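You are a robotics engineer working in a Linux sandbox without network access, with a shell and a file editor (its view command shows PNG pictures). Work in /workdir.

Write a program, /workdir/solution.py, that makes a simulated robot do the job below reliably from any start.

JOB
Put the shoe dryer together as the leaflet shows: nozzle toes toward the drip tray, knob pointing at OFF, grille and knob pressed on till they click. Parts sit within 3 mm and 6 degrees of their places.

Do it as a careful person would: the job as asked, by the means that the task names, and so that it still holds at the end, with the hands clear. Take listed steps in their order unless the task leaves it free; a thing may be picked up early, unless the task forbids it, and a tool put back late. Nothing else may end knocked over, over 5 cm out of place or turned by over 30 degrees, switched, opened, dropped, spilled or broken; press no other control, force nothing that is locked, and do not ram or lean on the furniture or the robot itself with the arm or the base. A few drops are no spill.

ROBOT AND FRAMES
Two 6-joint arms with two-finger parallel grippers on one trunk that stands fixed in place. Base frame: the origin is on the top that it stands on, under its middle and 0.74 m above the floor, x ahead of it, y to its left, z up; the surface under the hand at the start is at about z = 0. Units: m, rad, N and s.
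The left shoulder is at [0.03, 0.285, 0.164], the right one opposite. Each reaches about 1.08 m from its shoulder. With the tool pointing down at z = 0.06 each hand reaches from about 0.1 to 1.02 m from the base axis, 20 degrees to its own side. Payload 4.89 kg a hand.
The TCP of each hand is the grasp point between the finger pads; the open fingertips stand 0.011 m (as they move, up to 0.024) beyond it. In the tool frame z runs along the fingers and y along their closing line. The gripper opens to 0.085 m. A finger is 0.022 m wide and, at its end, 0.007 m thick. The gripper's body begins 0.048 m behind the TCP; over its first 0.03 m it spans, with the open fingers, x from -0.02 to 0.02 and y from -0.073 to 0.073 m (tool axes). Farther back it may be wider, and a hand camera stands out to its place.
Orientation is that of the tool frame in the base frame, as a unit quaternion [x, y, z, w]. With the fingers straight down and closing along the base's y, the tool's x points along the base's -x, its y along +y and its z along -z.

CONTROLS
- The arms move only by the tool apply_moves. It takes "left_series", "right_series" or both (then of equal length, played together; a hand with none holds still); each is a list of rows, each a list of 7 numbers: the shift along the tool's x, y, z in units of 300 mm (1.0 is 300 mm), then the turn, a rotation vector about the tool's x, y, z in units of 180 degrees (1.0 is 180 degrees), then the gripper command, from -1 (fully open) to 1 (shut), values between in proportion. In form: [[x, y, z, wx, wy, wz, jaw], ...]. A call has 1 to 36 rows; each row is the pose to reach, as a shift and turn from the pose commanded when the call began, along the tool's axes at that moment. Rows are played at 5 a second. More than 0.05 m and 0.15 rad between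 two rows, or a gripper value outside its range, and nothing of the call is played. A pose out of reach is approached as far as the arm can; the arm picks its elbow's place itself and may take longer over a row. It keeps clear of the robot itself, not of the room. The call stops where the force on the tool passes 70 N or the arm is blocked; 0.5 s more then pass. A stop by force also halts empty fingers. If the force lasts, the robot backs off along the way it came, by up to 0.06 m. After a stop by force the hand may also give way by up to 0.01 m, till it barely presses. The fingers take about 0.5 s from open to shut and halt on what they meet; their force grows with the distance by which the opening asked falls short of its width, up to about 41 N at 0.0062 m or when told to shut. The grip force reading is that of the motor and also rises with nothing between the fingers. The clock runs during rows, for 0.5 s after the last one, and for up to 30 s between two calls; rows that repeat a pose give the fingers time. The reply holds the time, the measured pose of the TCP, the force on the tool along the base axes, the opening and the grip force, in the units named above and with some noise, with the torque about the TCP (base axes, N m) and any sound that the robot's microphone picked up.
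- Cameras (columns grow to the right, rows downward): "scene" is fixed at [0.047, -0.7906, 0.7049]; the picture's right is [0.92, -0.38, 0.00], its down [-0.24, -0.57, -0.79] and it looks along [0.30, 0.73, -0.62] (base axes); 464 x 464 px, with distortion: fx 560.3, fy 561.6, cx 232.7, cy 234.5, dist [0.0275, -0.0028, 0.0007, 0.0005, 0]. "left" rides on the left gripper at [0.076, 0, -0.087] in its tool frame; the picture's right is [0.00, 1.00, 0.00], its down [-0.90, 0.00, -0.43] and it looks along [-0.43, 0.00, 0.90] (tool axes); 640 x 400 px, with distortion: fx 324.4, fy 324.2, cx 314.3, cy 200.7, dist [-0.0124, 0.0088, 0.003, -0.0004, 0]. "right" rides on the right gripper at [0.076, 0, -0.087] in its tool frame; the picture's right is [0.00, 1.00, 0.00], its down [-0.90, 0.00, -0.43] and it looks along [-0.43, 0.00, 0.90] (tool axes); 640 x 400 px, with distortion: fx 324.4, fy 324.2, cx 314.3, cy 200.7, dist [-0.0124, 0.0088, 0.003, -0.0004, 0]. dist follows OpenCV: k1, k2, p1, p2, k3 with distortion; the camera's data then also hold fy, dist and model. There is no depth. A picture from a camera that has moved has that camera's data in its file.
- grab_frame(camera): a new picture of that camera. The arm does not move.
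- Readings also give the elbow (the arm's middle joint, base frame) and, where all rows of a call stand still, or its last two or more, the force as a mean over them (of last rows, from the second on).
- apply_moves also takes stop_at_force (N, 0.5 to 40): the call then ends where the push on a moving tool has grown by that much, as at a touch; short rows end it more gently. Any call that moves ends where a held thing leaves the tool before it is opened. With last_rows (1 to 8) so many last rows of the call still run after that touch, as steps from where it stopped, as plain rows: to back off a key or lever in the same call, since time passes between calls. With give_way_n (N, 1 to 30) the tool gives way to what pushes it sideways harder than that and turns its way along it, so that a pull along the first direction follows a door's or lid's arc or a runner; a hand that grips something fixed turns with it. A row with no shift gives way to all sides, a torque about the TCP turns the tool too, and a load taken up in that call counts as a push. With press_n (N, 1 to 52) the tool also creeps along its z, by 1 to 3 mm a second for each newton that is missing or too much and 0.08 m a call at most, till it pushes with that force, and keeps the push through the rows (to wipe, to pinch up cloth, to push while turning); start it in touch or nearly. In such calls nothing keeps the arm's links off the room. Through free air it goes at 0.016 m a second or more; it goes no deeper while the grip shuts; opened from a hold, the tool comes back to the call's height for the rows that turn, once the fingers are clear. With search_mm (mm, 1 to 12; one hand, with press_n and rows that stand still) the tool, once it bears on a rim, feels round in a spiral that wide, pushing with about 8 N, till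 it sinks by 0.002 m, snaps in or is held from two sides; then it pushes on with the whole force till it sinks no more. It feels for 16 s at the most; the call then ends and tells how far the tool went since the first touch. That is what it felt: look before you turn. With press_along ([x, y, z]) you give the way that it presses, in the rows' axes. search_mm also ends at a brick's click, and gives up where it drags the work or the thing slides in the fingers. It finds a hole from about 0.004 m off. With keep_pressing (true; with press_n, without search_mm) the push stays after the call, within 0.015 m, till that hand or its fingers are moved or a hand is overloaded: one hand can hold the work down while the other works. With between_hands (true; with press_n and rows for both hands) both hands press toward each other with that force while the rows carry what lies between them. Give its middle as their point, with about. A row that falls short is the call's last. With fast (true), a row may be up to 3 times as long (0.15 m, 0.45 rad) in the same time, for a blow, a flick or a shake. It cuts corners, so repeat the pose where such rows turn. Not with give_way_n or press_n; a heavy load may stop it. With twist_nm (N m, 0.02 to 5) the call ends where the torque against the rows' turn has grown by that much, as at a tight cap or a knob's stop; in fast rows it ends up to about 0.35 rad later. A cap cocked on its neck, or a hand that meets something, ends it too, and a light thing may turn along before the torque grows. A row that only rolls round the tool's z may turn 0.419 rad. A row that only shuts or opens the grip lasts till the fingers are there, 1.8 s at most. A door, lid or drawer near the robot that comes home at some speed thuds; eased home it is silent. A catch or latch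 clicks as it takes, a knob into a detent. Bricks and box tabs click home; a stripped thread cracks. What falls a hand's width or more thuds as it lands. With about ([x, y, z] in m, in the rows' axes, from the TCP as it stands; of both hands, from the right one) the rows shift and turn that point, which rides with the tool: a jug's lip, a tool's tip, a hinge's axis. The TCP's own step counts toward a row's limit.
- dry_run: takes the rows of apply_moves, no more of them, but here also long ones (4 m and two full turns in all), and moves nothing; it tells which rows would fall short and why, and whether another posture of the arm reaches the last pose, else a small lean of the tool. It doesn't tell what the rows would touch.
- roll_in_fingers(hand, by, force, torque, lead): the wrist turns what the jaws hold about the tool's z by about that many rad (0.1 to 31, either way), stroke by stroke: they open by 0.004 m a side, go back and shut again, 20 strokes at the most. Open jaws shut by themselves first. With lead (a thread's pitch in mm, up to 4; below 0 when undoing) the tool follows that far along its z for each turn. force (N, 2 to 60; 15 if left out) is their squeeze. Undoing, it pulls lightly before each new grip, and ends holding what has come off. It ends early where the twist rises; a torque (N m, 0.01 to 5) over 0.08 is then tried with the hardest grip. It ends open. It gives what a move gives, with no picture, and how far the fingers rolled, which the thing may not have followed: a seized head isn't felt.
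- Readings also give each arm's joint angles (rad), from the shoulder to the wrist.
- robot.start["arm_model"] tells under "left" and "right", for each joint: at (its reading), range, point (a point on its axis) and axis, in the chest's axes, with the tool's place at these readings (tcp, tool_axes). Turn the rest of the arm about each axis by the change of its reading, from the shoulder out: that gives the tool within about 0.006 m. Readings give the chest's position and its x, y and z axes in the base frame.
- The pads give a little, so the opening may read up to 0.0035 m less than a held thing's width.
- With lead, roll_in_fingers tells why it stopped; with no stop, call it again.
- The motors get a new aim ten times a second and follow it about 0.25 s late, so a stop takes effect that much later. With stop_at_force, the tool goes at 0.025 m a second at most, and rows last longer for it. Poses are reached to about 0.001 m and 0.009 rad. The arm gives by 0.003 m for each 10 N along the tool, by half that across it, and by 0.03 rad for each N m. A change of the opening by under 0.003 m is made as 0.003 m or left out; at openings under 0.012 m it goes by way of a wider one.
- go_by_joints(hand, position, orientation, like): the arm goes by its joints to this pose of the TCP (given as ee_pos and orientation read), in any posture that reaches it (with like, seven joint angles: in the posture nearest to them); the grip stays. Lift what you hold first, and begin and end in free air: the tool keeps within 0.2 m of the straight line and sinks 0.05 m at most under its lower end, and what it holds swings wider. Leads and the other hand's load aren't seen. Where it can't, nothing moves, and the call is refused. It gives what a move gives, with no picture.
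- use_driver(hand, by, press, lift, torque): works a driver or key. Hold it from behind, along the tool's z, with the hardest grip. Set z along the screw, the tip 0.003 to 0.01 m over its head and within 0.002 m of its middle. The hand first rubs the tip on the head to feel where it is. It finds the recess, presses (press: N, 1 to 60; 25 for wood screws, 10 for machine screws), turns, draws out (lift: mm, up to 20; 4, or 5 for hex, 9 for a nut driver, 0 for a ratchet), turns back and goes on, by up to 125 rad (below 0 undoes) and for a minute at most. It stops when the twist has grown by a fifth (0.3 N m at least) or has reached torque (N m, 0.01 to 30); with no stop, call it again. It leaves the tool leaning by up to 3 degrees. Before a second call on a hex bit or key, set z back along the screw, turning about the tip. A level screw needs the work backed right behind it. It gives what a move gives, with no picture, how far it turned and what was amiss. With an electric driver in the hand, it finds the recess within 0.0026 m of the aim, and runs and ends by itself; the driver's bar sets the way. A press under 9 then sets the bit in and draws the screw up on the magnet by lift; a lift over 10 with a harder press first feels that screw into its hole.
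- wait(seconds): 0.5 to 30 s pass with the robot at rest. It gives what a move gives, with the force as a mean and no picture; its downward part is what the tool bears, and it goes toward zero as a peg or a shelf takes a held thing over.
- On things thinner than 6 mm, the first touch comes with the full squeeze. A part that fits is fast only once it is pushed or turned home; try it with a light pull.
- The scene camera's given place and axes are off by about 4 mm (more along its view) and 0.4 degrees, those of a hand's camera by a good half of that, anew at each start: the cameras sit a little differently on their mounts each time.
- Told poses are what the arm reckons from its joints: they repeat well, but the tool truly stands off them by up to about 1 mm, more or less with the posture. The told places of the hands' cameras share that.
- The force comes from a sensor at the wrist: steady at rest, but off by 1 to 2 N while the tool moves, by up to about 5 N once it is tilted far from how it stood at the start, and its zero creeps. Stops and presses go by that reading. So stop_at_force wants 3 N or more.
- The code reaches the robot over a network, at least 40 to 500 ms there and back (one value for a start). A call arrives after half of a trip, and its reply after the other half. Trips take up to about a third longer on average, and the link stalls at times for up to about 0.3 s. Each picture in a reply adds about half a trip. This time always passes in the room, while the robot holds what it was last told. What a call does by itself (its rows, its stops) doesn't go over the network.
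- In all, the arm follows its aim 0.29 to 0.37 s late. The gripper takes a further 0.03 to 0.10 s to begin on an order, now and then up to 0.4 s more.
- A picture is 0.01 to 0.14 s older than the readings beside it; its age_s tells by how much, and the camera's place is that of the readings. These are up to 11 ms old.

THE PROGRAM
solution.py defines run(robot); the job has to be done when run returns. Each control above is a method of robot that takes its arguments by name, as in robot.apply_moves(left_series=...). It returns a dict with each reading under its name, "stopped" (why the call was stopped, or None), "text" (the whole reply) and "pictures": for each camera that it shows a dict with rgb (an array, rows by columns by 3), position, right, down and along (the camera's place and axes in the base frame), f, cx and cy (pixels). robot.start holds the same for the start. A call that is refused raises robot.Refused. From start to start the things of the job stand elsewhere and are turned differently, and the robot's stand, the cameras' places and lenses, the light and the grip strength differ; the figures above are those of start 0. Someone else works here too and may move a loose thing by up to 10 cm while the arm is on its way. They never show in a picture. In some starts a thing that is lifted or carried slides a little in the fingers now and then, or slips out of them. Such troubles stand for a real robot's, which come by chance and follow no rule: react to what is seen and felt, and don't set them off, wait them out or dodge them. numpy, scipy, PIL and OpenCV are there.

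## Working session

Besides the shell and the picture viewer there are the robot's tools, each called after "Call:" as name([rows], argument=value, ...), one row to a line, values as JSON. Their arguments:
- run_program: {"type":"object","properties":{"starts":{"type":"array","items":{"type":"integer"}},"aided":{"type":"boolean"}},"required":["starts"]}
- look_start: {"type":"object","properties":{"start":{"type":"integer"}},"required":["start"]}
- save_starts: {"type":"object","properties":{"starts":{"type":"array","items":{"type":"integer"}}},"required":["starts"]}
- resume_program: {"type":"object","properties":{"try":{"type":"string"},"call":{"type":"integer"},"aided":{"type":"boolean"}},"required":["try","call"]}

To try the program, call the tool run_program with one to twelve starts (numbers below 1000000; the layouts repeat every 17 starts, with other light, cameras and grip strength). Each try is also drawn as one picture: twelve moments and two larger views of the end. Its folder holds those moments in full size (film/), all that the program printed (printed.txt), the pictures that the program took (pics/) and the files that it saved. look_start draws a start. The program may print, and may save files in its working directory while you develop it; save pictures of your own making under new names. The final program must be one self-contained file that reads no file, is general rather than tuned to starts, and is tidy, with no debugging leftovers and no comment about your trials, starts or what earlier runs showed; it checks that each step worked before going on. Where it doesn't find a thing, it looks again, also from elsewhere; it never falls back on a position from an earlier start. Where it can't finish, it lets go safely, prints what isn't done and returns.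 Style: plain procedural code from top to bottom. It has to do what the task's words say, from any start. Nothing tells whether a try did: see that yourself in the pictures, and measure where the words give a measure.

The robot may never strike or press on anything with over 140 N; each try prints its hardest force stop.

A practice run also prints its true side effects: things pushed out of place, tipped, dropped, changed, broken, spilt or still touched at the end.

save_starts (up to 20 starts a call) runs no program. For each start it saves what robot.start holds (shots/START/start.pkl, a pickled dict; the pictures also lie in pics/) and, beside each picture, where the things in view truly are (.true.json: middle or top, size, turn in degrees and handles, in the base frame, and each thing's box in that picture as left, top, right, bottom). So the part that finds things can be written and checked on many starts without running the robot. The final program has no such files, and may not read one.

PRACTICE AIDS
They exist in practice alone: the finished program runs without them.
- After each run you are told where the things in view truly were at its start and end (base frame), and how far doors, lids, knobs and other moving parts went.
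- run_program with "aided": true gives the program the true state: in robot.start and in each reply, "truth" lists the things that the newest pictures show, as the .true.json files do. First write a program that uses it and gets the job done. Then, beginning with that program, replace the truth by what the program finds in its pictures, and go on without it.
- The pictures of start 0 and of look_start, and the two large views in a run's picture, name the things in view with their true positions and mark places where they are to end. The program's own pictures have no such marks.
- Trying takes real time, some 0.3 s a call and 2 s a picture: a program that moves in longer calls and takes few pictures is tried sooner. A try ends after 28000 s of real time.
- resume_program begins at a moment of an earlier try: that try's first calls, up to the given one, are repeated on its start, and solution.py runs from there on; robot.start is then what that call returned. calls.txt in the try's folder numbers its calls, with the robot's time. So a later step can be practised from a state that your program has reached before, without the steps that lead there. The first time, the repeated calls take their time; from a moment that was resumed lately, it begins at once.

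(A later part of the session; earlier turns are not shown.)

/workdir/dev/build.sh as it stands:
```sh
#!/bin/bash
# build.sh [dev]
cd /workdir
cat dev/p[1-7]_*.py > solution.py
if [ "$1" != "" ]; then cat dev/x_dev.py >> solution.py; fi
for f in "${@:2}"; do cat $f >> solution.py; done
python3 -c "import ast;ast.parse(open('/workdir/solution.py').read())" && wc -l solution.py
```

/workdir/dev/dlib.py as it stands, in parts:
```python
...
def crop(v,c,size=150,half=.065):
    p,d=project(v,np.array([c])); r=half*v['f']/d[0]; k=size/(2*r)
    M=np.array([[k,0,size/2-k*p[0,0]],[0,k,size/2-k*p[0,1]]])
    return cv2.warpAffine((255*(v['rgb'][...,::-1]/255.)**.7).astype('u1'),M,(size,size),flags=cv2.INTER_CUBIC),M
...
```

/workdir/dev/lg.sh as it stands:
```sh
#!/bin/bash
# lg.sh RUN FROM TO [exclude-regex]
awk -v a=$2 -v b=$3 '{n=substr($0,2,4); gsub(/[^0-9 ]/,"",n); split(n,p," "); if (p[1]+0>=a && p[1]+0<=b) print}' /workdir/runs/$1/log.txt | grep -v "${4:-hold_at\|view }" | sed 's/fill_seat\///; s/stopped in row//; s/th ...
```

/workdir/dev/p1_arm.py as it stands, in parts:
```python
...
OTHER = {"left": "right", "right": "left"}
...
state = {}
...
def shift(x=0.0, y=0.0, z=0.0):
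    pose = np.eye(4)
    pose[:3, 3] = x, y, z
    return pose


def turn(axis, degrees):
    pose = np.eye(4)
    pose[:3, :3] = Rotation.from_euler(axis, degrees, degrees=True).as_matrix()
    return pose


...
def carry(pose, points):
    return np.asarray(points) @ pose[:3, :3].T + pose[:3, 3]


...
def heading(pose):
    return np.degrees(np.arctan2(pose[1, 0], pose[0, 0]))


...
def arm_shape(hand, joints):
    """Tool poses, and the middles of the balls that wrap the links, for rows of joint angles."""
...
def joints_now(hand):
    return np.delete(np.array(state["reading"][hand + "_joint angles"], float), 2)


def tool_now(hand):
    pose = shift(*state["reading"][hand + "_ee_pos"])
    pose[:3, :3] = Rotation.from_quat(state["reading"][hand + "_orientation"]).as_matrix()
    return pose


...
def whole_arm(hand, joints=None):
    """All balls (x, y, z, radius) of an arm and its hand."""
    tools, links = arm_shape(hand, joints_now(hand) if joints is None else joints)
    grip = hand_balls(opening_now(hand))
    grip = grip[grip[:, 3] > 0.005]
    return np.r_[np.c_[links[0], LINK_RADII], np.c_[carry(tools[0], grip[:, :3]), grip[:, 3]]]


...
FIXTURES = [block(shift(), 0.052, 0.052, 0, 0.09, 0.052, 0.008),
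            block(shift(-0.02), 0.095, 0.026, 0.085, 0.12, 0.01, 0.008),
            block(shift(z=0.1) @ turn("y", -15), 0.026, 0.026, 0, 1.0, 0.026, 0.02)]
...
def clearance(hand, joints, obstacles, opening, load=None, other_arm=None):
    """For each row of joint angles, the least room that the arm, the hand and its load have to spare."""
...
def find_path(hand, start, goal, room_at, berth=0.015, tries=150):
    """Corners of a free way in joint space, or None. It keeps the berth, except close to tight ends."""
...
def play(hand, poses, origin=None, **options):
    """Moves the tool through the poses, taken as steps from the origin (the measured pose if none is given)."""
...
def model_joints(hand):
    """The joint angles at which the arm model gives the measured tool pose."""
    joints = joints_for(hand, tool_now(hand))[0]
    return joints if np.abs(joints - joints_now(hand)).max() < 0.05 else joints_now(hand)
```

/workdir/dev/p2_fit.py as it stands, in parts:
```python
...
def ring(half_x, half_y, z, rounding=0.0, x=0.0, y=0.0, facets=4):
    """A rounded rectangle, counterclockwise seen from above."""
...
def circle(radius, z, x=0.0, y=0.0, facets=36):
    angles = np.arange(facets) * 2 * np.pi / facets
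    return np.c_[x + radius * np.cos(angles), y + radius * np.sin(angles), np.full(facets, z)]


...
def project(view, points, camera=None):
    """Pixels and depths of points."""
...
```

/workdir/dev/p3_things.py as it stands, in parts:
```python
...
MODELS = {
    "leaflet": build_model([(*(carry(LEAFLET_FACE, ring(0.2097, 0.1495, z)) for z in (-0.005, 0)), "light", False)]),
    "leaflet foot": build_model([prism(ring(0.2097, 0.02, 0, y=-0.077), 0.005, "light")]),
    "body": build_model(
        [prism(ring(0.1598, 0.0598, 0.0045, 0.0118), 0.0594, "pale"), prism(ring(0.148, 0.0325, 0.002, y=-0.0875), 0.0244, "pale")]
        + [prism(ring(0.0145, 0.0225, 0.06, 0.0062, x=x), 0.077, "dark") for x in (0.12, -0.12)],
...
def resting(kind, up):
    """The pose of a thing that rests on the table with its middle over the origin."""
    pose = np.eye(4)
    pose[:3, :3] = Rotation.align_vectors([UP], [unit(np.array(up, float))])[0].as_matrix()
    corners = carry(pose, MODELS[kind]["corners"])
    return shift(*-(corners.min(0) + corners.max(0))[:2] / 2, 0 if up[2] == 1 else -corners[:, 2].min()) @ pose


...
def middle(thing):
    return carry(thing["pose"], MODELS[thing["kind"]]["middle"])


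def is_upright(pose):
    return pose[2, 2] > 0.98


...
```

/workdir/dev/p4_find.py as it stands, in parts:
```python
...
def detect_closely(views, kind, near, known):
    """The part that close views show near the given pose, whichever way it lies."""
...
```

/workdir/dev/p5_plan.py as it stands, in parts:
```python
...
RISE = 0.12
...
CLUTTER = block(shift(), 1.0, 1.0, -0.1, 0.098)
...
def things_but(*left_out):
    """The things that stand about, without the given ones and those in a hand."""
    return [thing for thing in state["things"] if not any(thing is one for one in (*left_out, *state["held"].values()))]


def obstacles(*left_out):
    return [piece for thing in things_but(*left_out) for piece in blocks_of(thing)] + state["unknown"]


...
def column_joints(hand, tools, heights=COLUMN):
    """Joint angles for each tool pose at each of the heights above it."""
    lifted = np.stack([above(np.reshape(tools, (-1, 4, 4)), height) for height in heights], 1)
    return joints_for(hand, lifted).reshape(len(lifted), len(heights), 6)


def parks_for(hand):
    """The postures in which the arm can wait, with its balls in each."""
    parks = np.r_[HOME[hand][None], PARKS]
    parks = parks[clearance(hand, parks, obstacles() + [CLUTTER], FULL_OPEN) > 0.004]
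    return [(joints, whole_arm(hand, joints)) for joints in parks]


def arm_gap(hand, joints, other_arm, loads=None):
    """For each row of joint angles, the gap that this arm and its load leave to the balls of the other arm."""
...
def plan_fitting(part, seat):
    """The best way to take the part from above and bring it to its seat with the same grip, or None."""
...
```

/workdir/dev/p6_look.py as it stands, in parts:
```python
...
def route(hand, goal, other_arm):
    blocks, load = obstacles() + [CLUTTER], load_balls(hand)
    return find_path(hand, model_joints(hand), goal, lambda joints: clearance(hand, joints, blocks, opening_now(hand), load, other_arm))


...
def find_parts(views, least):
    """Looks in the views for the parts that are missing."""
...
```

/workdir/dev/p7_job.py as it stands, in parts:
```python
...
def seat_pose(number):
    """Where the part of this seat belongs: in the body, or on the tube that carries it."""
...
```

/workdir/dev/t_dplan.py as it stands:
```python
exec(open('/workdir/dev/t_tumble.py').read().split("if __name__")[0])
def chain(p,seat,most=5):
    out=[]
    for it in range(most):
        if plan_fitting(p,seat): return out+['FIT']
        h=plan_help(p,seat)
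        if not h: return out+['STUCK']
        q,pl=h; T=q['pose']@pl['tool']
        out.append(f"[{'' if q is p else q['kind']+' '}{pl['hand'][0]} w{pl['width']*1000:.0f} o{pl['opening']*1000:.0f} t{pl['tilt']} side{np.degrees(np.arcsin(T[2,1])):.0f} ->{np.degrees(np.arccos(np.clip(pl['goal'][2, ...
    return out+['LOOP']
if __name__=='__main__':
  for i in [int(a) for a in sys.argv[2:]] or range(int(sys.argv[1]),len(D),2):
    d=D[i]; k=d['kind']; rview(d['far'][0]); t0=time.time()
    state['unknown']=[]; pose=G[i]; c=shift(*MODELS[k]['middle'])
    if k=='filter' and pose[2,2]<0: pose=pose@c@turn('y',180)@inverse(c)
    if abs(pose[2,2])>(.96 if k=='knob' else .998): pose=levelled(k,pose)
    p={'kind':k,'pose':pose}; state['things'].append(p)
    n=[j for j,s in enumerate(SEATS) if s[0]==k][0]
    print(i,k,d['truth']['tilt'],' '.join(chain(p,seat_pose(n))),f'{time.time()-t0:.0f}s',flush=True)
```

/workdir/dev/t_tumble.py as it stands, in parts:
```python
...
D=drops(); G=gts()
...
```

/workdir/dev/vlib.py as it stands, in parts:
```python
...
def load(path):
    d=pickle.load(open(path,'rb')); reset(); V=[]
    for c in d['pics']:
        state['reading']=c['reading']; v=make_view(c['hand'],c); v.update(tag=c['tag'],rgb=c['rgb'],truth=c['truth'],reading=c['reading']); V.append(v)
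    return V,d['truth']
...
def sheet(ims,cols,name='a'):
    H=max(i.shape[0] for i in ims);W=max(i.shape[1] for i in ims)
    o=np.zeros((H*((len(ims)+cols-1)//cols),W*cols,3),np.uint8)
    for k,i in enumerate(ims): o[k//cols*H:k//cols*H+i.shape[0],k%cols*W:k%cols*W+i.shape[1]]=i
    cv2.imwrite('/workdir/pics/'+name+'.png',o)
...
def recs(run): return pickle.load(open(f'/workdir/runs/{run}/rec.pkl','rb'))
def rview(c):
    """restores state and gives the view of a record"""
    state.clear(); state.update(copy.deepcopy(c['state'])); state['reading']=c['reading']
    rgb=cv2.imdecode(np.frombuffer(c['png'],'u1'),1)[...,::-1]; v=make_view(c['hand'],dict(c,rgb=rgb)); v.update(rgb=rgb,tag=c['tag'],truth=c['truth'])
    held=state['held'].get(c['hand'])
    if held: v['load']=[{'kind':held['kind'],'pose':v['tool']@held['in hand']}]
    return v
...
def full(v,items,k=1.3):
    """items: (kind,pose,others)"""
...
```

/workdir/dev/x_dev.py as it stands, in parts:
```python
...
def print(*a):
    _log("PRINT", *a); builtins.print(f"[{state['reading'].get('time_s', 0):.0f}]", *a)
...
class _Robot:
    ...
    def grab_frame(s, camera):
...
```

```bash
cd /workdir; W=200 bash dev/lg.sh 021_start50 96 107 "hold_at"; cat > dev/t2.py <<'EOF'
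exec(open('/workdir/dev/vlib.py').read())
R=recs('021_start50'); ims=[]
for k in (29,30,31,32):
    v=rview(R[k]); p=[t for t in state['things'] if t['kind']=='knob'][0]
    pose=v['load'][0]['pose'] if v['load'] else p['pose']
    c=carry(pose,MODELS['knob']['middle']); px,d=project(v,np.array([c])); r=.03*v['f']/d[0]; s=300/(2*r)
    M=np.array([[s,0,150-s*px[0,0]],[0,s,150-s*px[0,1]]]); im=cv2.warpAffine((255*(v['rgb'][...,::-1]/255.)**.7).astype('u1'),M,(300,300),flags=cv2.INTER_CUBIC)
    for q in project(v,carry(pose,[(0,y,.0197) for y in (0,.008,.015)]))[0]@M[:,:2].T+M[:,2]: cv2.circle(im,tuple(map(int,q)),2,(0,0,255),-1)
    ims.append(im); print(k,R[k]['tag'],heading(pose),[t['yaw'] for t in R[k]['truth'] if 'knob' in t['name']])
sheet(ims,4)
EOF
python3 dev/t2.py
```

```text
[ 96 200.2] view 28 right fill_seat age 0.052
[ 96 200.2] body [0.1,0.03,-0.0] [-0.0,-0.0,0.0] sup 0.99 seen 0.66 [417.1,61.8,-0.0] yaw -89.2 tilt 0.0 TRUE [417.0,63.0,0.0] yaw -89.0 tilt 0
[ 96 200.2] SEAT 2 knob
[ 96 200.2] take knob [252.1,-337.9,0.0] yaw -165.2 tilt 0.0 left tilt 0 width 0.031 open 0.055 score 0.0326 goal [408.1,-8.3,60.0] yaw -89.2 tilt 0.0
[ 97 202.3] l take/set_jaws 2 [592.5,287.5,437.2] F [-0.69,0.21,-0.91] T [0.0,-0.16,0.01] w 0.0548 
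[ 98 206.9] r take/go/follow 18 [638.9,-288.1,651.7] F [2.0,-1.1,1.2] T [0.16,0.33,0.09] w 0.0276 
[ 99 212.2] l take/go/follow 22 [252.4,-337.9,147.9] F [-0.7,-0.2,0.2] T [0.01,-0.1,0.0] w 0.0548 
[101 212.2] view 29 left take age 0.034
[102 214.3] l take/glide 2 [252.3,-337.5,133.2] F [-1.5,0.3,0.6] T [-0.04,-0.21,-0.01] w 0.0548 
[103 219.3] l take 21 {'saf': 6} [251.7,-336.6,32.5] F [-0.7,-0.5,-0.3] T [0.07,-0.11,0.01] w 0.0548 
[104 220.9] l take/glide 3 {'saf': 6} [252.8,-336.8,28.2] F [-1.1,0.3,0.3] T [-0.04,-0.17,0.02] w 0.0548 
[105 222.5] l take/set_jaws 2 [251.9,-336.9,28.3] F [-0.57,-0.2,0.52] T [0.01,-0.05,0.0] w 0.0316 
[106 222.5] view 30 left take/note_grip age 0.047
[106 222.5] grip [0.06,-0.2,0.0] [-0.01,0.0,0.3] sup 1.00 seen 1.00 [251.7,-336.9,0.0] yaw -163.9 tilt 0.0 TRUE [252.0,-338.0,0.0] yaw -164.0 tilt 0
[107 224.4] l take 3 {'saf': 12} [252.9,-337.0,40.6] F [-0.2,0.4,0.0] T [-0.07,-0.03,0.0] w 0.0316 
29 fill_seat/take -165.17167489497533 [-164.0]
30 fill_seat/take/note_grip -163.60281707866216 [-164.0]
31 fill_seat/insert/sight -89.6714945413207 [-103.0]
32 fill_seat/insert/sight -89.21147249265641 [-103.0]
```

View /workdir/pics/a.png

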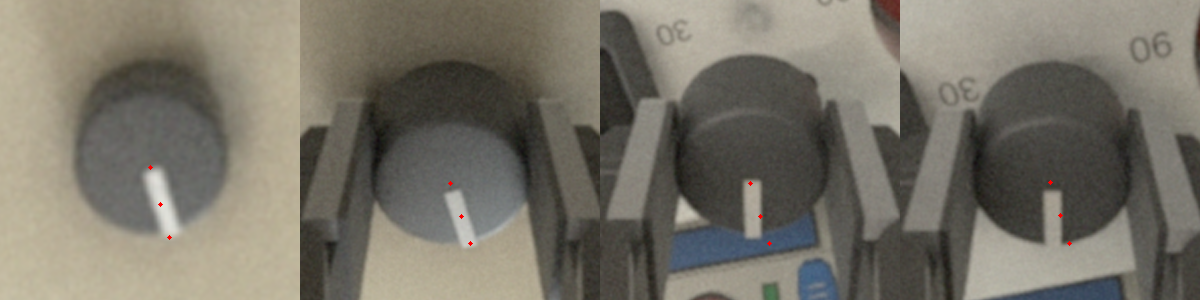

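```bash
cd /workdir; W=220 bash dev/lg.sh 021_start62 40 60 "hold_at\|view " | head -50; echo; grep -n "DRY" runs/021_start65/log.txt runs/021_start66/log.txt | cut -c1-330
```

```text
[ 41 81.6] r look/go/follow 13 [281.4,-66.2,214.4] F [-0.2,0.0,-0.3] T [0.01,-0.05,0.01] w 0.0851 
[ 43 90.1] r look/go/follow 36 [252.0,-64.2,216.9] F [0.6,-0.4,-0.4] T [0.05,0.11,0.02] w 0.0851 
[ 44 90.1] calibrate right [-1.53,1.0,2.34] [-0.06,-0.26,-0.32] body [251.4,-66.4,-0.0] yaw 89.9 tilt 0.0 agree 0.96 cpu 0.4
[ 44 90.1] thing body [251.4,-66.4,-0.0] yaw 89.9 tilt 0.0 worth 0.78 seat None
[ 44 90.1] thing leaflet [615.3,-37.1,-0.0] yaw -91.3 tilt 0.0 worth 1.00 seat None
[ 44 90.1] thing tray [233.4,264.2,-0.0] yaw 89.9 tilt 0.0 worth 0.90 seat None
[ 44 90.1] thing nozzle [491.6,-345.9,-0.0] yaw -171.8 tilt 0.0 worth 0.95 seat None
[ 44 90.1] thing nozzle [381.6,-277.3,-0.0] yaw -64.9 tilt 0.0 worth 0.91 seat None
[ 44 90.1] thing wheel [165.9,-505.8,-0.0] yaw -5.0 tilt 0.0 worth 0.96 seat None
[ 44 90.1] thing filter [59.4,257.6,0.0] yaw -1.3 tilt 0.0 worth 0.76 seat None
[ 44 90.1] thing grille [180.0,-355.3,-0.0] yaw 1.3 tilt 0.0 worth 0.80 seat None
[ 44 90.1] thing tube [442.2,-13.3,-0.0] yaw -4.7 tilt 0.0 worth 0.92 seat None
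[ 44 90.1] thing tube [441.9,341.7,0.0] yaw 157.3 tilt 0.0 worth 0.92 seat None
[ 44 90.1] thing tube [382.1,249.5,0.0] yaw 145.7 tilt 0.0 worth 0.90 seat None
[ 44 90.1] thing tube [137.0,119.8,-0.0] yaw 123.8 tilt 0.0 worth 0.89 seat None
[ 44 90.1] thing knob [277.4,-381.4,-0.0] yaw 31.8 tilt 0.0 worth 0.97 seat None
[ 44 90.1] walls 0.7276056903777658 0.538 0.6290000000000001
[ 44 90.1] SEAT 0 filter
[ 44 90.1] take filter [59.4,257.6,0.0] yaw -1.3 tilt 0.0 right tilt 0 width 0.014 open 0.038 score 0.0286 goal [251.3,-136.4,22.0] yaw -90.1 tilt 0.0
[ 45 106.5] r take/set_jaws 2 [252.0,-64.2,216.8] F [0.48,-0.45,-0.43] T [0.06,0.1,0.02] w 0.038 
[ 46 111.5] r go/park/follow 16 [610.3,-395.5,436.0] F [-0.5,0.2,-1.0] T [-0.1,-0.12,-0.02] w 0.038 
[ 47 113.7] r go/park/follow 2 [609.4,-394.7,437.0] F [-0.3,-0.3,-1.0] T [-0.04,-0.1,0.01] w 0.038 
[ 47 113.7] go right False [59.4,257.6,66.1] yaw -91.3 tilt 0.0 cpu 1.8
[ 47 113.7] ! take no way to the filter
[ 47 113.7] ! fill_seat no way to the filter
[ 47 113.7] PRINT no way to the filter
[ 47 113.7] RECOVER
[ 47 113.7] SEAT 0 filter
[ 47 113.7] take filter [59.4,257.6,0.0] yaw -1.3 tilt 0.0 right tilt 0 width 0.014 open 0.038 score 0.0286 goal [251.3,-136.4,22.0] yaw -90.1 tilt 0.0
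[ 48 115.0] r take/set_jaws 2 [609.4,-394.7,437.0] F [-0.3,-0.3,-0.97] T [-0.04,-0.04,0.01] w 0.038 
[ 49 117.1] r go/park/follow 2 [609.3,-394.7,438.1] F [-0.5,-0.2,-1.1] T [-0.05,-0.13,0.0] w 0.038 
[ 50 119.2] r go/park/follow 2 [610.1,-393.6,436.9] F [-0.7,-0.4,-0.7] T [-0.01,-0.14,0.02] w 0.038 
[ 50 119.2] go right False [59.4,257.6,66.1] yaw -91.3 tilt 0.0 cpu 1.6
[ 50 119.2] ! take no way to the filter
[ 50 119.2] ! fill_seat no way to the filter
[ 50 119.2] PRINT no way to the filter
[ 50 119.2] RECOVER
[ 50 119.2] SEAT 0 filter
[ 50 119.2] take filter [59.4,257.6,0.0] yaw -1.3 tilt 0.0 right tilt 0 width 0.014 open 0.038 score 0.0286 goal [251.3,-136.4,22.0] yaw -90.1 tilt 0.0
[ 51 120.5] r take/set_jaws 2 [610.1,-393.7,436.9] F [-0.66,-0.15,-0.85] T [-0.04,-0.15,0.0] w 0.038 
[ 52 122.7] r go/park/follow 2 [610.0,-395.1,437.2] F [-0.7,-0.5,-0.7] T [-0.01,-0.13,0.03] w 0.038 
[ 53 124.9] r go/park/follow 2 [610.1,-395.0,437.4] F [-0.4,-0.2,-1.1] T [-0.05,-0.12,0.03] w 0.038 
[ 53 124.9] go right False [59.4,257.6,66.1] yaw -91.3 tilt 0.0 cpu 1.8
[ 53 124.9] ! take no way to the filter
[ 53 124.9] ! fill_seat no way to the filter
[ 53 124.9] PRINT no way to the filter
[ 53 124.9] RECOVER
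[ 53 124.9] SEAT 0 filter
[ 53 124.9] take filter [59.4,257.6,0.0] yaw -1.3 tilt 0.0 right tilt 0 width 0.014 open 0.038 score 0.0286 goal [251.3,-136.4,22.0] yaw -90.1 tilt 0.0
[ 54 126.2] r take/set_jaws 2 [610.1,-395.0,437.3] F [-0.51,-0.34,-1.0] T [-0.01,-0.12,0.04] w 0.038 

runs/021_start65/log.txt:184:[141  288.1]      DRY left hand would fall short: row 8 (row 8: the arm would meet the robot's body; short by 0.008 m and 0.0 rad; no clear posture reaches the last pose from here; it does with the tool turned by [0.052, 0.262, 0.0] rad about the base axes)
runs/021_start65/log.txt:195:[145  295.2]      DRY left hand would fall short: row 8 (row 8: the arm would meet the robot's body; short by 0.008 m and 0.0 rad; no clear posture reaches the last pose from here; it does with the tool turned by [-0.192, 0.175, 0.0] rad about the base axes)
runs/021_start66/log.txt:167:[126  230.2]      DRY left hand would fall short: row 8 (row 8: the arm would meet the robot's body; short by 0.012 m and 0.0 rad; no clear posture reaches the last pose from here; it does with the tool turned by [-0.262, 0.0, 0.0] rad about the base axes)
runs/021_start66/log.txt:177:[129  236.3]      DRY left hand would fall short: row 8 (row 8: the arm would meet the robot's body; short by 0.015 m and 0.0 rad; no clear posture reaches the last pose from here; it does with the tool turned by [-0.07, 0.244, 0.0] rad about the base axes)
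runs/021_start66/log.txt:188:[133  242.5]      DRY left hand would fall short: row 6, 8 (row 6: the arm would meet the other arm; short by 0.009 m and 0.0 rad; no clear posture reaches the last pose from here; it does with the tool turned by [-0.506, 0.122, 0.0] rad about the base axes)
```

```bash
cd /workdir; grep -n "SEAT\|PRINT" runs/021_start68/log.txt | head -6; W=200 bash dev/lg.sh 021_start68 48 150 "hold_at\|view \|thing\| body " | cut -c1-175 | head -90
```

```text
64:[ 44   95.7] SEAT 0 filter
84:[ 62  155.1] SEAT 0 filter
154:[116  265.6] PRINT the filter does not go in
164:[125  284.6] SEAT 0 filter
180:[136  302.7] PRINT the filter is not in the fingers
228:[151  344.3] SEAT 0 filter
[ 49 123.9] r take/glide 2 [450.5,206.1,174.5] F [0.5,-1.3,-0.7] T [0.2,0.01,0.07] w 0.0378 
[ 50 129.1] r take 21 {'saf': 6} [449.7,206.4,73.8] F [0.6,-1.3,-1.7] T [0.3,0.01,0.08] w 0.0378 
[ 51 130.7] r take/glide 3 {'saf': 6} [449.9,206.4,68.7] F [0.7,-1.5,-1.1] T [0.27,0.05,0.1] w 0.0378 
[ 52 132.3] r take/set_jaws 2 [449.8,206.5,69.0] F [1.21,-1.55,-0.87] T [0.29,0.05,0.15] w 0.014 
[ 53 132.3] grip [-0.0,0.02,0.0] [0.0,0.0,0.0] sup 0.12 seen 0.31 [465.4,258.1,34.5] yaw -17.2 tilt 89.5 TRUE [459.0,239.0,0.0] yaw 163.0 tilt 0
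[ 54 135.8] r take 10 {'saf': 12} [450.3,206.1,108.9] F [1.1,-1.0,-2.2] T [0.28,0.04,0.11] w 0.014 
[ 55 137.8] r take/glide 5 [450.3,206.3,189.3] F [0.7,-1.1,-2.7] T [0.34,-0.02,0.06] w 0.014 
[ 56 144.0] r set_down/go/follow 26 [480.4,224.6,173.5] F [0.6,-1.6,-1.5] T [0.26,0.03,0.01] w 0.014 
[ 58 145.7] r set_down/glide 2 [480.1,223.5,158.2] F [0.6,-1.1,-1.8] T [0.23,0.06,0.06] w 0.014 
[ 59 150.7] r set_down/glide 19 {'saf': 5} [480.3,224.0,69.2] F [0.5,-1.4,-1.3] T [0.26,0.06,0.04] w 0.014 STOP 19 
[ 60 152.3] r set_down/let_go/set_jaws 2 [480.4,223.9,69.2] F [0.68,-1.25,-1.33] T [0.25,0.06,0.04] w 0.0261 
[ 61 155.1] r set_down/let_go 9 [480.6,223.7,189.6] F [0.2,-1.1,-1.7] T [0.27,0.01,-0.03] w 0.0261 
[ 62 155.1] SEAT 0 filter
[ 62 155.1] take filter [480.2,258.8,0.0] yaw 180.0 tilt 0.0 left tilt 0 width 0.014 open 0.038 score 0.0349 goal [342.8,48.6,22.0] yaw -87.3 tilt 0.0
[ 63 157.5] l take/set_jaws 2 [592.6,286.2,437.3] F [-0.44,1.77,0.15] T [-0.2,-0.04,-0.11] w 0.0382 
[ 64 163.4] r take/go/follow 24 [612.0,-394.9,435.8] F [0.0,-0.1,-0.6] T [0.01,-0.08,0.03] w 0.0261 
[ 65 167.2] l take/go/follow 14 [479.6,259.3,186.7] F [0.4,0.0,0.6] T [0.01,0.09,-0.01] w 0.0382 
[ 68 169.6] l take/glide 2 [480.1,259.6,170.7] F [-0.2,0.0,0.8] T [0.03,-0.03,0.02] w 0.0382 
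[ 69 174.8] l take 21 {'saf': 6} [480.0,260.3,70.3] F [0.0,-0.4,0.3] T [0.09,0.0,0.01] w 0.0382 
[ 70 176.3] l take/glide 3 {'saf': 6} [479.7,260.6,66.0] F [0.2,-0.3,0.8] T [0.06,0.05,0.0] w 0.0382 
[ 71 177.9] l take/set_jaws 2 [479.7,260.5,66.2] F [-0.01,-0.18,0.92] T [0.04,0.04,0.01] w 0.014 
[ 72 177.9] grip [-0.04,-0.07,-0.0] [-0.0,0.0,-0.01] sup 0.76 seen 0.57 [479.5,260.0,0.0] yaw 179.9 tilt 0.0 TRUE [480.0,266.0,0.0] yaw 0.0 tilt 90
[ 73 180.1] l take 3 {'saf': 12} [479.7,260.5,77.4] F [-0.2,-0.4,-0.3] T [0.07,-0.02,0.0] w 0.014 
[ 74 182.3] l take/glide 6 [479.6,260.1,186.7] F [0.0,-0.4,-0.2] T [0.06,0.02,-0.01] w 0.014 
[ 75 186.3] l go/follow 15 [343.4,48.4,184.5] F [-0.1,-0.1,0.1] T [0.02,0.01,0.02] w 0.014 
[ 77 186.3] held [-2.36,0.0,-2.32] [0.0,-3.0,0.0] [346.2,48.8,120.6] yaw -87.2 tilt 3.0 TRUE [339.0,48.0,112.0] yaw 92.0 tilt 87
[ 79 189.6] held same [341.8,48.6,74.2] yaw -87.2 tilt 0.2 TRUE [336.0,49.0,67.0] yaw 92.0 tilt 90
[ 82 198.0] l insert/feel_in/glide 22 {'saf': 3.5} [343.3,48.2,92.8] F [-0.4,-0.2,1.0] T [0.08,-0.05,0.01] w 0.014 STOP 20 
[ 83 199.8] l insert/feel_in/press 4 {'press_n': 6} [343.3,48.2,92.6] F [-1.2,0.29,4.95] T [0.09,-0.07,0.02] w 0.014 
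[ 84 201.6] l insert/feel_in/press 4 {'press_n': 12} [343.6,48.2,92.6] F [-2.25,1.22,10.41] T [0.14,-0.06,0.04] w 0.014 
[ 85 203.3] l insert/feel_in/press 4 {'press_n': 12} [343.8,48.2,92.5] F [-1.69,1.36,11.33] T [0.12,0.0,0.04] w 0.014 
[ 86 205.1] l insert/feel_in/press 4 {'press_n': 12} [344.1,48.2,92.6] F [-1.19,1.33,12.68] T [0.17,0.02,0.05] w 0.014 
[ 87 206.8] l insert/feel_in/press 4 {'press_n': 12} [344.1,48.2,92.6] F [-0.23,1.21,12.01] T [0.1,0.02,0.04] w 0.014 
[ 88 208.6] l insert/feel_in/press 4 {'press_n': 12} [344.1,48.2,92.7] F [0.13,1.05,11.79] T [0.1,-0.03,0.04] w 0.014 
[ 89 213.4] l insert/glide 19 {'saf': 10} [343.8,48.2,144.3] F [0.2,-0.5,-0.4] T [0.09,0.04,-0.01] w 0.014 
[ 90 213.4] held same [343.4,48.3,80.4] yaw -87.2 tilt 0.3 TRUE [338.0,48.0,73.0] yaw 93.0 tilt 90
[ 92 215.7] held same [342.4,48.1,74.8] yaw -87.2 tilt 0.2 TRUE [336.0,48.0,68.0] yaw 93.0 tilt 90
[ 95 224.1] l insert/feel_in/glide 22 {'saf': 3.5} [342.6,48.4,92.7] F [0.2,-0.2,1.3] T [0.2,0.01,0.02] w 0.014 STOP 20 
[ 96 225.9] l insert/feel_in/press 4 {'press_n': 6} [342.6,48.4,92.6] F [-0.96,0.04,4.93] T [0.19,-0.05,0.02] w 0.014 
[ 97 227.7] l insert/feel_in/press 4 {'press_n': 12} [342.9,48.3,92.4] F [-2.15,0.63,10.26] T [0.24,-0.05,0.03] w 0.014 
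[ 98 229.4] l insert/feel_in/press 4 {'press_n': 12} [343.0,48.5,92.5] F [-0.1,1.48,11.27] T [0.32,-0.18,0.04] w 0.014 
[ 99 231.2] l insert/feel_in/press 4 {'press_n': 12} [343.0,48.5,92.5] F [0.3,1.59,11.01] T [0.28,-0.15,0.03] w 0.014 
[100 233.0] l insert/feel_in/press 4 {'press_n': 12} [343.0,48.2,92.4] F [0.24,2.22,11.84] T [0.34,-0.17,0.03] w 0.014 
[101 234.7] l insert/feel_in/press 4 {'press_n': 12} [343.0,48.2,92.4] F [0.23,2.64,12.32] T [0.36,-0.17,0.03] w 0.014 
[102 239.5] l insert/glide 19 {'saf': 10} [342.1,48.4,144.3] F [0.1,-0.9,-0.1] T [0.15,0.01,-0.01] w 0.014 
[103 239.5] held same [341.2,48.0,80.4] yaw -87.1 tilt 0.4 TRUE [336.0,48.0,73.0] yaw 93.0 tilt 91
[105 241.8] held same [343.1,48.0,74.2] yaw -87.1 tilt 0.4 TRUE [337.0,48.0,67.0] yaw 93.0 tilt 90
[108 250.3] l insert/feel_in/glide 22 {'saf': 3.5} [343.4,48.7,92.5] F [0.2,-0.6,1.1] T [0.14,0.02,0.01] w 0.014 STOP 20 
[109 252.0] l insert/feel_in/press 4 {'press_n': 6} [343.4,48.6,92.4] F [-0.75,-0.22,4.75] T [0.17,0.02,0.03] w 0.014 
[110 253.8] l insert/feel_in/press 4 {'press_n': 12} [343.7,48.6,92.3] F [-1.67,0.51,10.3] T [0.23,0.05,0.02] w 0.014 
[111 255.6] l insert/feel_in/press 4 {'press_n': 12} [343.7,48.5,92.3] F [-0.63,0.41,11.46] T [0.2,0.07,0.03] w 0.014 
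[112 257.4] l insert/feel_in/press 4 {'press_n': 12} [343.7,48.4,92.3] F [-0.39,0.38,11.82] T [0.19,0.05,0.02] w 0.014 
[113 259.1] l insert/feel_in/press 4 {'press_n': 12} [343.7,48.4,92.3] F [0.22,0.33,11.2] T [0.23,0.03,0.02] w 0.014 
[114 260.9] l insert/feel_in/press 4 {'press_n': 12} [343.7,48.5,92.3] F [0.28,0.34,11.54] T [0.2,0.03,0.02] w 0.014 
[115 265.6] l insert/glide 19 {'saf': 10} [343.4,48.6,144.6] F [0.0,-0.7,-0.1] T [0.11,0.0,-0.01] w 0.014 
[116 265.6] held same [343.0,48.2,80.7] yaw -87.1 tilt 0.2 TRUE [337.0,48.0,74.0] yaw 93.0 tilt 90
[116 265.6] ! fill_seat the filter does not go in
[116 265.6] PRINT the filter does not go in
[116 265.6] RECOVER
[117 269.1] l recover/rise_clear 4 {'saf': 12} [343.1,48.7,184.5] F [0.2,-0.5,0.0] T [0.09,0.03,-0.01] w 0.014 
[118 271.8] l set_down/go/follow 8 [480.9,259.2,185.1] F [-0.3,-0.8,0.3] T [0.12,-0.02,0.0] w 0.014 
[120 273.5] l put_away/set_down/glide 2 [480.5,259.2,168.6] F [-0.1,-0.8,0.6] T [0.13,0.0,0.0] w 0.014 
[121 278.3] l put_away/set_down/glide 19 {'saf': 5} [480.3,259.1,75.9] F [0.2,-0.6,0.5] T [0.1,0.05,0.01] w 0.014 
[122 280.3] l put_away/set_down/glide 23 {'saf': 3} [481.1,259.3,70.7] F [0.2,-0.5,1.1] T [0.1,0.01,0.01] w 0.014 STOP 6 
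[123 281.8] l set_down/let_go/set_jaws 2 [481.0,259.3,70.7] F [0.01,-0.66,0.86] T [0.09,0.0,0.0] w 0.0257 
[124 284.6] l put_away/set_down/let_go 9 [480.1,259.1,191.2] F [0.1,-0.7,0.1] T [0.11,0.04,-0.01] w 0.0257 
[125 284.6] SEAT 0 filter
[125 284.6] take filter [482.5,259.3,0.0] yaw -90.2 tilt 0.0 left tilt 0 width 0.014 open 0.038 score 0.0364 goal [342.6,48.5,22.0] yaw -87.3 tilt 0.0
[126 286.9] l take/set_jaws 2 [480.2,259.1,191.0] F [0.0,-0.69,0.09] T [0.07,0.02,-0.01] w 0.0374 
[127 288.2] l take/go/follow 2 [482.5,260.0,185.5] F [-0.5,-0.4,0.3] T [0.08,-0.07,0.02] w 0.0374 
[130 290.6] l take/glide 2 [482.8,259.7,171.4] F [0.0,-0.1,0.5] T [0.05,0.0,0.02] w 0.0374 
[131 295.8] l take 21 {'saf': 6} [483.2,258.3,69.8] F [0.0,-0.6,0.6] T [0.11,0.02,0.03] w 0.0374 
[132 297.1] l take/glide 2 {'saf': 6} [482.2,259.8,66.8] F [0.1,-0.7,0.5] T [0.11,0.0,0.0] w 0.0374 
[133 298.7] l take/set_jaws 2 [482.2,259.8,66.9] F [-0.19,-0.45,0.8] T [0.08,-0.04,0.01] w 0.014 
[134 298.7] grip [-0.01,0.03,-0.0] [0.0,-0.0,0.01] sup 0.81 seen 0.59 [482.7,259.8,0.0] yaw -90.2 tilt 0.0 TRUE [475.0,260.0,0.0] yaw 90.0 tilt 90
[135 300.8] l take 3 {'saf': 12} [482.0,259.8,78.3] F [-0.1,-0.4,-0.1] T [0.08,-0.01,0.0] w 0.014 
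[136 302.7] LOSE filter [482.4,259.7,120.2] yaw -90.2 tilt 0.4 sup 0.81 seen 0.59 None
[136 302.7] ! take the filter is not in the fingers
[136 302.7] ! fill_seat the filter is not in the fingers
[136 302.7] PRINT the filter is not in the fingers
[136 302.7] RECOVER
[137 304.2] l recover/set_jaws 2 [481.5,259.8,186.9] F [-0.24,-0.6,0.16] T [0.11,-0.03,0.01] w 0.0121 
[138 306.2] l recover/set_jaws 2 [481.5,259.8,186.9] F [-0.25,-0.59,0.16] T [0.12,-0.02,0.01] w 0.085 
[139 308.0] r recover/set_jaws 2 [612.0,-394.9,436.0] F [0.25,-0.06,-0.14] T [0.0,-0.04,0.02] w 0.085 
[140 310.2] l look/go/follow 6 [518.5,260.1,301.1] F [0.0,-2.1,0.6] T [0.28,0.01,-0.13] w 0.085 
[142 314.3] l look/go/follow 13 [481.9,201.0,295.7] F [-0.2,-0.2,0.6] T [0.06,-0.03,0.01] w 0.085 
[144 320.9] l look/go/follow 25 [482.5,318.6,297.2] F [-0.3,-1.0,0.6] T [0.16,-0.03,-0.01] w 0.085 
[145 320.9] at seat filter 0 False sup 0.35 seen 0.87 worth 0.00 [-70.9,0.3,59.7] yaw -0.0 tilt 0.1 TRUE [596.0,219.0,0.0] yaw -159.0 tilt 90
[145 320.9] go left False [637.5,212.2,148.8] yaw 163.8 tilt 20.9 cpu 0.0
[145 320.9] go left False [638.3,225.7,148.6] yaw -171.9 tilt 21.5 cpu 0.0
```

```bash
cd /workdir; grep -h " grip " runs/01[89]_*/log.txt runs/021_*/log.txt | sed 's/.*sup \([0-9.]*\) seen \([0-9.]*\).*/\1 \2/' | sort -n | head -24 | tr '\n' ';'; echo; cat > dev/t2.py <<'EOF'
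exec(open('/workdir/dev/vlib.py').read())
R=recs('021_start62'); v=rview(R[-1]); 
import re
# final things from the log
st=state; print([t['kind'] for t in st['things']], st['unknown'], st['far wall'])
V=[rview(r) for r in R]; v=rview(R[-1]); state['calibrated']={'left','right'}
find_parts(V,.6); p=[t for t in state['things'] if t['kind']=='filter'][0]
state['reading']=dict(state['reading']); state['reading']['right_grip_width']=.038
pl=plan_fitting(p,seat_pose(0)); hand=pl['hand']; other=OTHER[hand]; tool=p['pose']@pl['tool']
print(hand,joints_now('left'),joints_now('right'))
col=column_joints(hand,tool,np.linspace(RISE,0,4))[0]; print(col.round(2))
for j,b in parks_for(other):
    g=arm_gap(hand,col,b).min()
    if g>-.01: print(j.round(2),round(g,4),bool(route(other,j,whole_arm(hand))),[bool(route(hand,col[0],b)) for _ in range(3)], clearance(hand,col[0],obstacles()+[CLUTTER],.038,None,b),clearance(hand,col[0],obstacles()+[CLUTTER],.038))
pickle.dump({k:v for k,v in state.items()},open('/workdir/dev/s62.pkl','wb'))
EOF
python3 dev/t2.py; cat dev/dplan0.txt | grep -v " FIT "
```

```text
0.12 0.31;0.23 0.38;0.28 0.56;0.37 0.31;0.40 0.55;0.43 0.48;0.44 0.50;0.46 0.53;0.47 0.53;0.47 0.53;0.48 0.51;0.48 0.53;0.48 0.53;0.48 0.67;0.48 0.74;0.49 0.55;0.50 0.34;0.50 0.56;0.50 0.61;0.50 0.66;0.51 0.31;0.51 0.34;0.51 0.50;0.51 0.52;
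['body', 'leaflet'] [] 0.7276056903777658
right [ 0.002 -0.124  1.625  1.948  1.571 -0.003] [ 0.688 -0.278  2.166  1.965  1.491  2.262]
[[ 1.37  0.46  1.41  1.87  1.57 -0.17]
 [ 1.37  0.5   1.47  1.96  1.57 -0.17]
 [ 1.37  0.54  1.52  2.05  1.57 -0.17]
 [ 1.37  0.58  1.56  2.14  1.57 -0.17]]
[ 1.4  -0.05  1.2   1.95  1.57  0.  ] 0.0102 True [False, False, False] [0.01016755] [0.03647136]
6 nozzle 114 STUCK 0s
20 nozzle 114 STUCK 0s
36 tray 180 [l w45 o69 t30 side-0 ->180] [l w45 o69 t15 side0 ->180] [l w45 o69 t15 side0 ->180] [l w45 o69 t15 side0 ->180] [l w45 o69 t15 side0 ->180] LOOP 26s
38 tube 90 [nozzle r w41 o65 t0 side0 ->0] STUCK 1s
66 nozzle 88 STUCK 0s
80 nozzle 88 [tube l w52 o76 t15 side0 ->0] STUCK 1s
90 tube 90 STUCK 0s
```

```bash
cd /workdir; cat > dev/t2.py <<'EOF'
exec(open('/workdir/dev/vlib.py').read())
state.update(pickle.load(open('/workdir/dev/s62.pkl','rb')))
p=[t for t in state['things'] if t['kind']=='filter'][0]
pl=plan_fitting(p,seat_pose(0)); hand=pl['hand']; other=OTHER[hand]; tool=p['pose']@pl['tool']
col=column_joints(hand,tool,np.linspace(RISE,0,4))[0]
b=whole_arm('left',np.array([1.4,-.05,1.2,1.95,1.57,0]))
for pan in np.arange(.8,1.4,.05):
    q=col[0].copy(); q[0]=pan; print(round(pan,2),arm_shape(hand,q)[0][0,:3,3].round(3),clearance(hand,q,obstacles()+[CLUTTER],.038,None,b).round(3),clearance(hand,q,obstacles()+[CLUTTER],.038).round(3))
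blocks=obstacles()+[CLUTTER]
for berth,tries in ((.015,600),(.008,150),(.004,150),(.004,600)):
    t=time.time(); print(berth,tries,[len(find_path(hand,model_joints(hand),col[0],lambda j:clearance(hand,j,blocks,.038,None,b),berth,tries) or []) for _ in range(4)],time.time()-t)
EOF
python3 dev/t2.py
```

```text
0.8 [0.427 0.15  0.186] [0.005] [0.065]
0.85 [0.398 0.167 0.186] [0.005] [0.065]
0.9 [0.368 0.184 0.186] [0.007] [0.065]
0.95 [0.337 0.198 0.186] [0.01] [0.065]
1.0 [0.306 0.211 0.186] [0.011] [0.065]
1.05 [0.274 0.223 0.186] [0.012] [0.065]
1.1 [0.242 0.233 0.186] [0.009] [0.065]
1.15 [0.209 0.241 0.186] [0.006] [0.065]
1.2 [0.176 0.248 0.186] [0.005] [0.065]
1.25 [0.142 0.253 0.186] [0.005] [0.058]
1.3 [0.109 0.256 0.186] [0.006] [0.043]
1.35 [0.075 0.257 0.186] [0.009] [0.036]
0.015 600 [0, 0, 0, 0] 11.5364248752594
0.008 150 [4, 4, 3, 4] 0.7135298252105713
0.004 150 [3, 3, 3, 3] 0.1712646484375
0.004 600 [3, 3, 3, 3] 0.1712186336517334
```

```bash
cd /workdir; grep "closely\|roughly" runs/021_start55/log.txt | cut -c1-200 | head; cat > dev/t2.py <<'EOF'
exec(open('/workdir/dev/t_dplan.py').read().rsplit("if __name__",1)[0])
def plan_view(things,p,size=330):
    c=middle(p); im=np.full((size,size,3),235,'u1'); k=size/.44
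    def px(P): return np.round(np.c_[size/2-(P[:,1]-c[1])*k,size/2-(P[:,0]-c[0])*k]).astype(np.int32)
    for f in FIXTURES[:2]+FIXTURES[3:]:
        cv2.fillConvexPoly(im,cv2.convexHull(px(carry(f[0],ring(f[1][0],f[1][1],0,min(f[2],f[1][1]-1e-4))))),(90,90,90))
    for t in things:
        for r in MODELS[t['kind']]['rings']:
            h=cv2.convexHull(px(carry(t['pose'],r))); cv2.fillConvexPoly(im,h,(0,0,255) if t is p else (200,170,150)); cv2.polylines(im,[h],True,(0,0,0))
    return im
ims=[]
for i in (3,6,17,20,38,45,66,80,90,91):
    d=D[i]; k=d['kind']; rview(d['far'][0]); p={'kind':k,'pose':G[i]}; im=plan_view(state['things']+[p],p); cv2.putText(im,f"{i} z{middle(p)[2]*1000:.0f} {G[i][2,:3].round(1)}",(3,14),0,.45,(0,0,0)); ims.append(im)
R=recs('021_start55'); rview(R[-1]); r=[r for r in R if any(t['kind']=='nozzle' and t.get('seat') is None and not is_upright(t['pose']) and t not in [] for t in r['state']['things'])]
V=[rview(r) for r in R[-3:]]; t=[t for t in R[-1]['truth'] if 'nozzle' in t['name'] and t['centre'][2]<.1][0]
f=detect_closely(V,'nozzle',shift(*t['centre'][:2])@resting('nozzle',(1,0,.03)),things_but()); print(f['worth'],f['pose'].round(3))
pickle.dump((copy.deepcopy(state),f),open('/workdir/dev/s55.pkl','wb'))
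ims.append(plan_view(state['things']+[f],f)); ims.append(cv2.resize(crop(V[0],middle(f),330,.15)[0],(330,330)))
sheet(ims,4)
EOF
python3 dev/t2.py
```

```text
[ 72  159.0]   closely filter 3 [287.2, 330.4, 6.6] yaw -12.2 tilt 89.1 up 0.02 worth 0.95 [310. 344.   7.] TRUE [310.0, 344.0, 0.0] yaw 17.0 tilt 90 cpu 3
[ 78  173.8]   closely tube 3 [383.7, 329.2, 0.0] yaw 171.5 tilt 0.0 up 1.00 worth 0.94 [384. 329.  48.] TRUE [384.0, 329.0, 0.0] yaw -8.0 tilt 0 cpu 4
[220  460.8]   closely grille 3 [360.1, -560.0, -0.0] yaw -3.7 tilt 0.0 up 1.00 worth 0.97 [ 360. -560.   11.] TRUE [360.0, -560.0, 0.0] yaw 91.0 tilt 0 cpu 3
[427  820.8]   closely nozzle 3 [501.4, -195.2, 18.2] yaw 116.7 tilt 88.4 up 0.03 worth 0.93 [ 482. -148.   20.] TRUE [470.0, -157.0, -3.0] yaw 129.0 tilt 88 cpu 6
[441  862.1]   closely nozzle 3 [501.5, -195.2, 18.3] yaw 120.2 tilt 88.4 up 0.03 worth 0.92 [ 482. -148.   20.] TRUE [470.0, -157.0, -3.0] yaw 129.0 tilt 88 cpu 6
[455  901.5]   closely nozzle 3 [501.2, -195.1, 18.1] yaw 162.4 tilt 87.7 up 0.04 worth 0.95 [ 482. -148.   20.] TRUE [470.0, -157.0, -3.0] yaw 129.0 tilt 88 cpu 5
[469  941.9]   closely nozzle 3 [501.5, -195.1, 18.0] yaw 111.1 tilt 88.5 up 0.03 worth 0.91 [ 482. -148.   19.] TRUE [470.0, -157.0, -3.0] yaw 129.0 tilt 88 cpu 5
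[483  981.1]   closely nozzle 3 [501.5, -195.2, 18.0] yaw 128.3 tilt 88.2 up 0.03 worth 0.93 [ 482. -148.   20.] TRUE [470.0, -157.0, -3.0] yaw 129.0 tilt 88 cpu 5
[497 1020.1]   closely nozzle 3 [501.3, -195.3, 18.0] yaw 150.6 tilt 87.9 up 0.04 worth 0.94 [ 482. -148.   20.] TRUE [470.0, -157.0, -3.0] yaw 129.0 tilt 88 cpu 6
[511 1059.5]   closely nozzle 3 [501.2, -195.2, 17.6] yaw 152.8 tilt 87.5 up 0.04 worth 0.93 [ 482. -148.   19.] TRUE [470.0, -157.0, -3.0] yaw 129.0 tilt 88 cpu 5
0.9282868525896414 [[-0.043 -0.781 -0.623  0.501]
 [ 0.02  -0.624  0.781 -0.195]
 [-0.999  0.022  0.043  0.018]
 [ 0.     0.     0.     1.   ]]
```

View /workdir/pics/a.png

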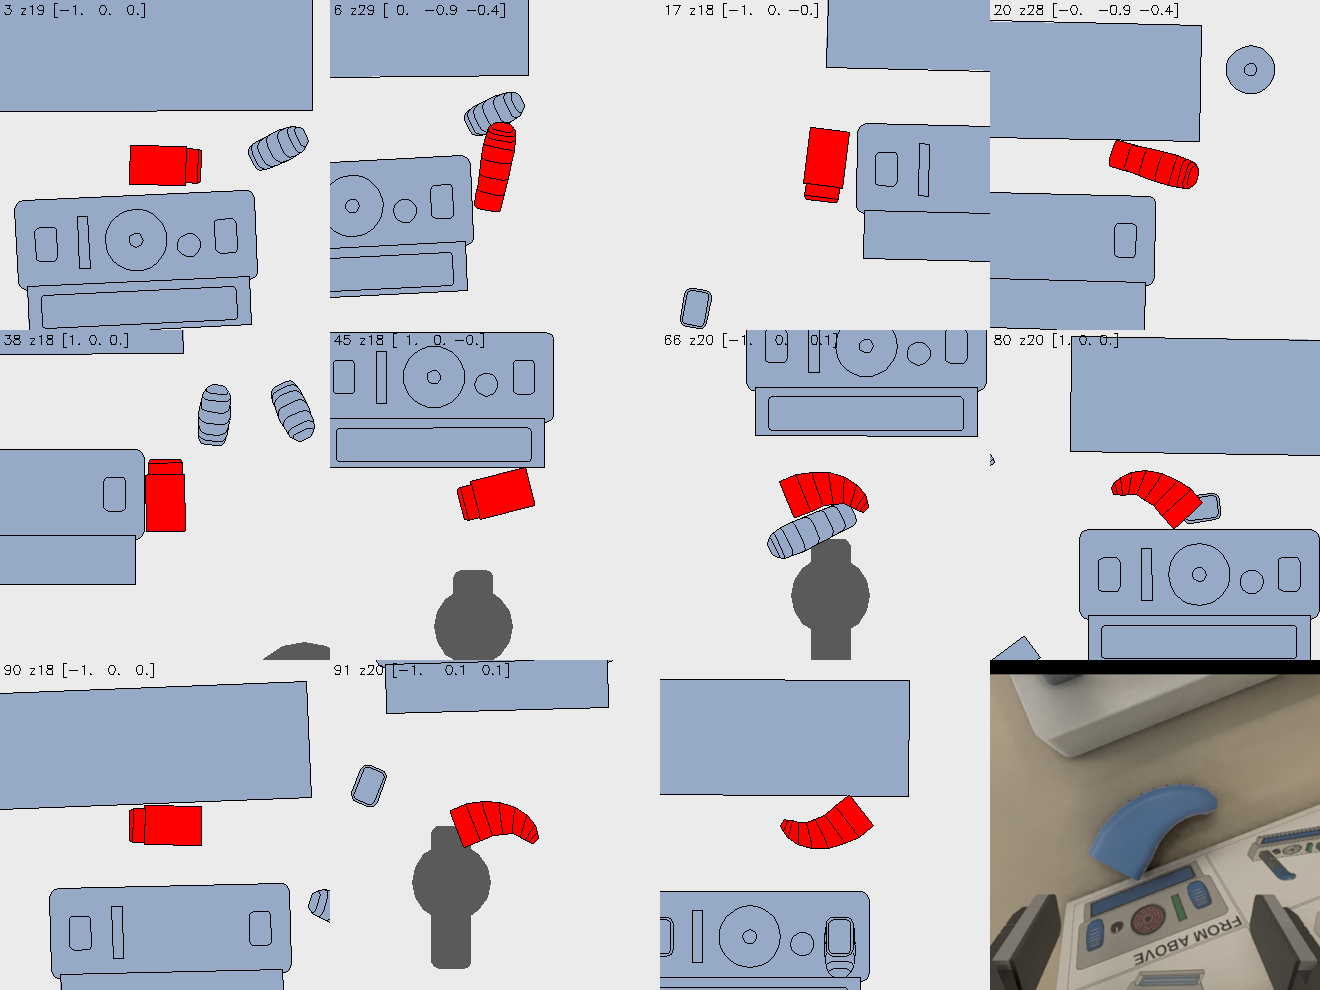

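```bash
cd /workdir; sed -n 135,140p runs/021_start50/calls.txt | cut -c1-150; cat > dev/x_exp.py <<'EOF'

def run(robot):
    robot = _Robot(robot)
    R = pickle.load(open('/workdir/runs/021_start50/rec.pkl', 'rb'))
    state.update(R[38]['state']); state['robot'] = robot; state['reading'] = robot.start
    state['held'] = {}
    def tell():
        o = robot.grab_frame(camera='left'); builtins.print([(t['name'], t['yaw'], t['centre']) for t in o['truth'] if 'knob' in t['name'] or 'body' in t['name']], heading(tool_now('left')), state['reading']['left_ft_torque'], state['reading']['stopped'], state['reading'].get('heard'))
    tell()
    for a, tw in ((5, .1), (5, .2), (5, .3), (-10, .3)):
        t = tool_now('left')
        play('left', [t @ turn('z', -a * k / 5) for k in range(1, 6)] , twist_nm=tw); tell()
EOF
bash dev/build.sh dev dev/x_exp.py
```

```text
135 272.1 s apply_moves
136 273.5 s apply_moves
137 275.2 s apply_moves
138 275.5 s grab_frame
139 277.1 s apply_moves
140 280.5 s apply_moves
2273 solution.py
```

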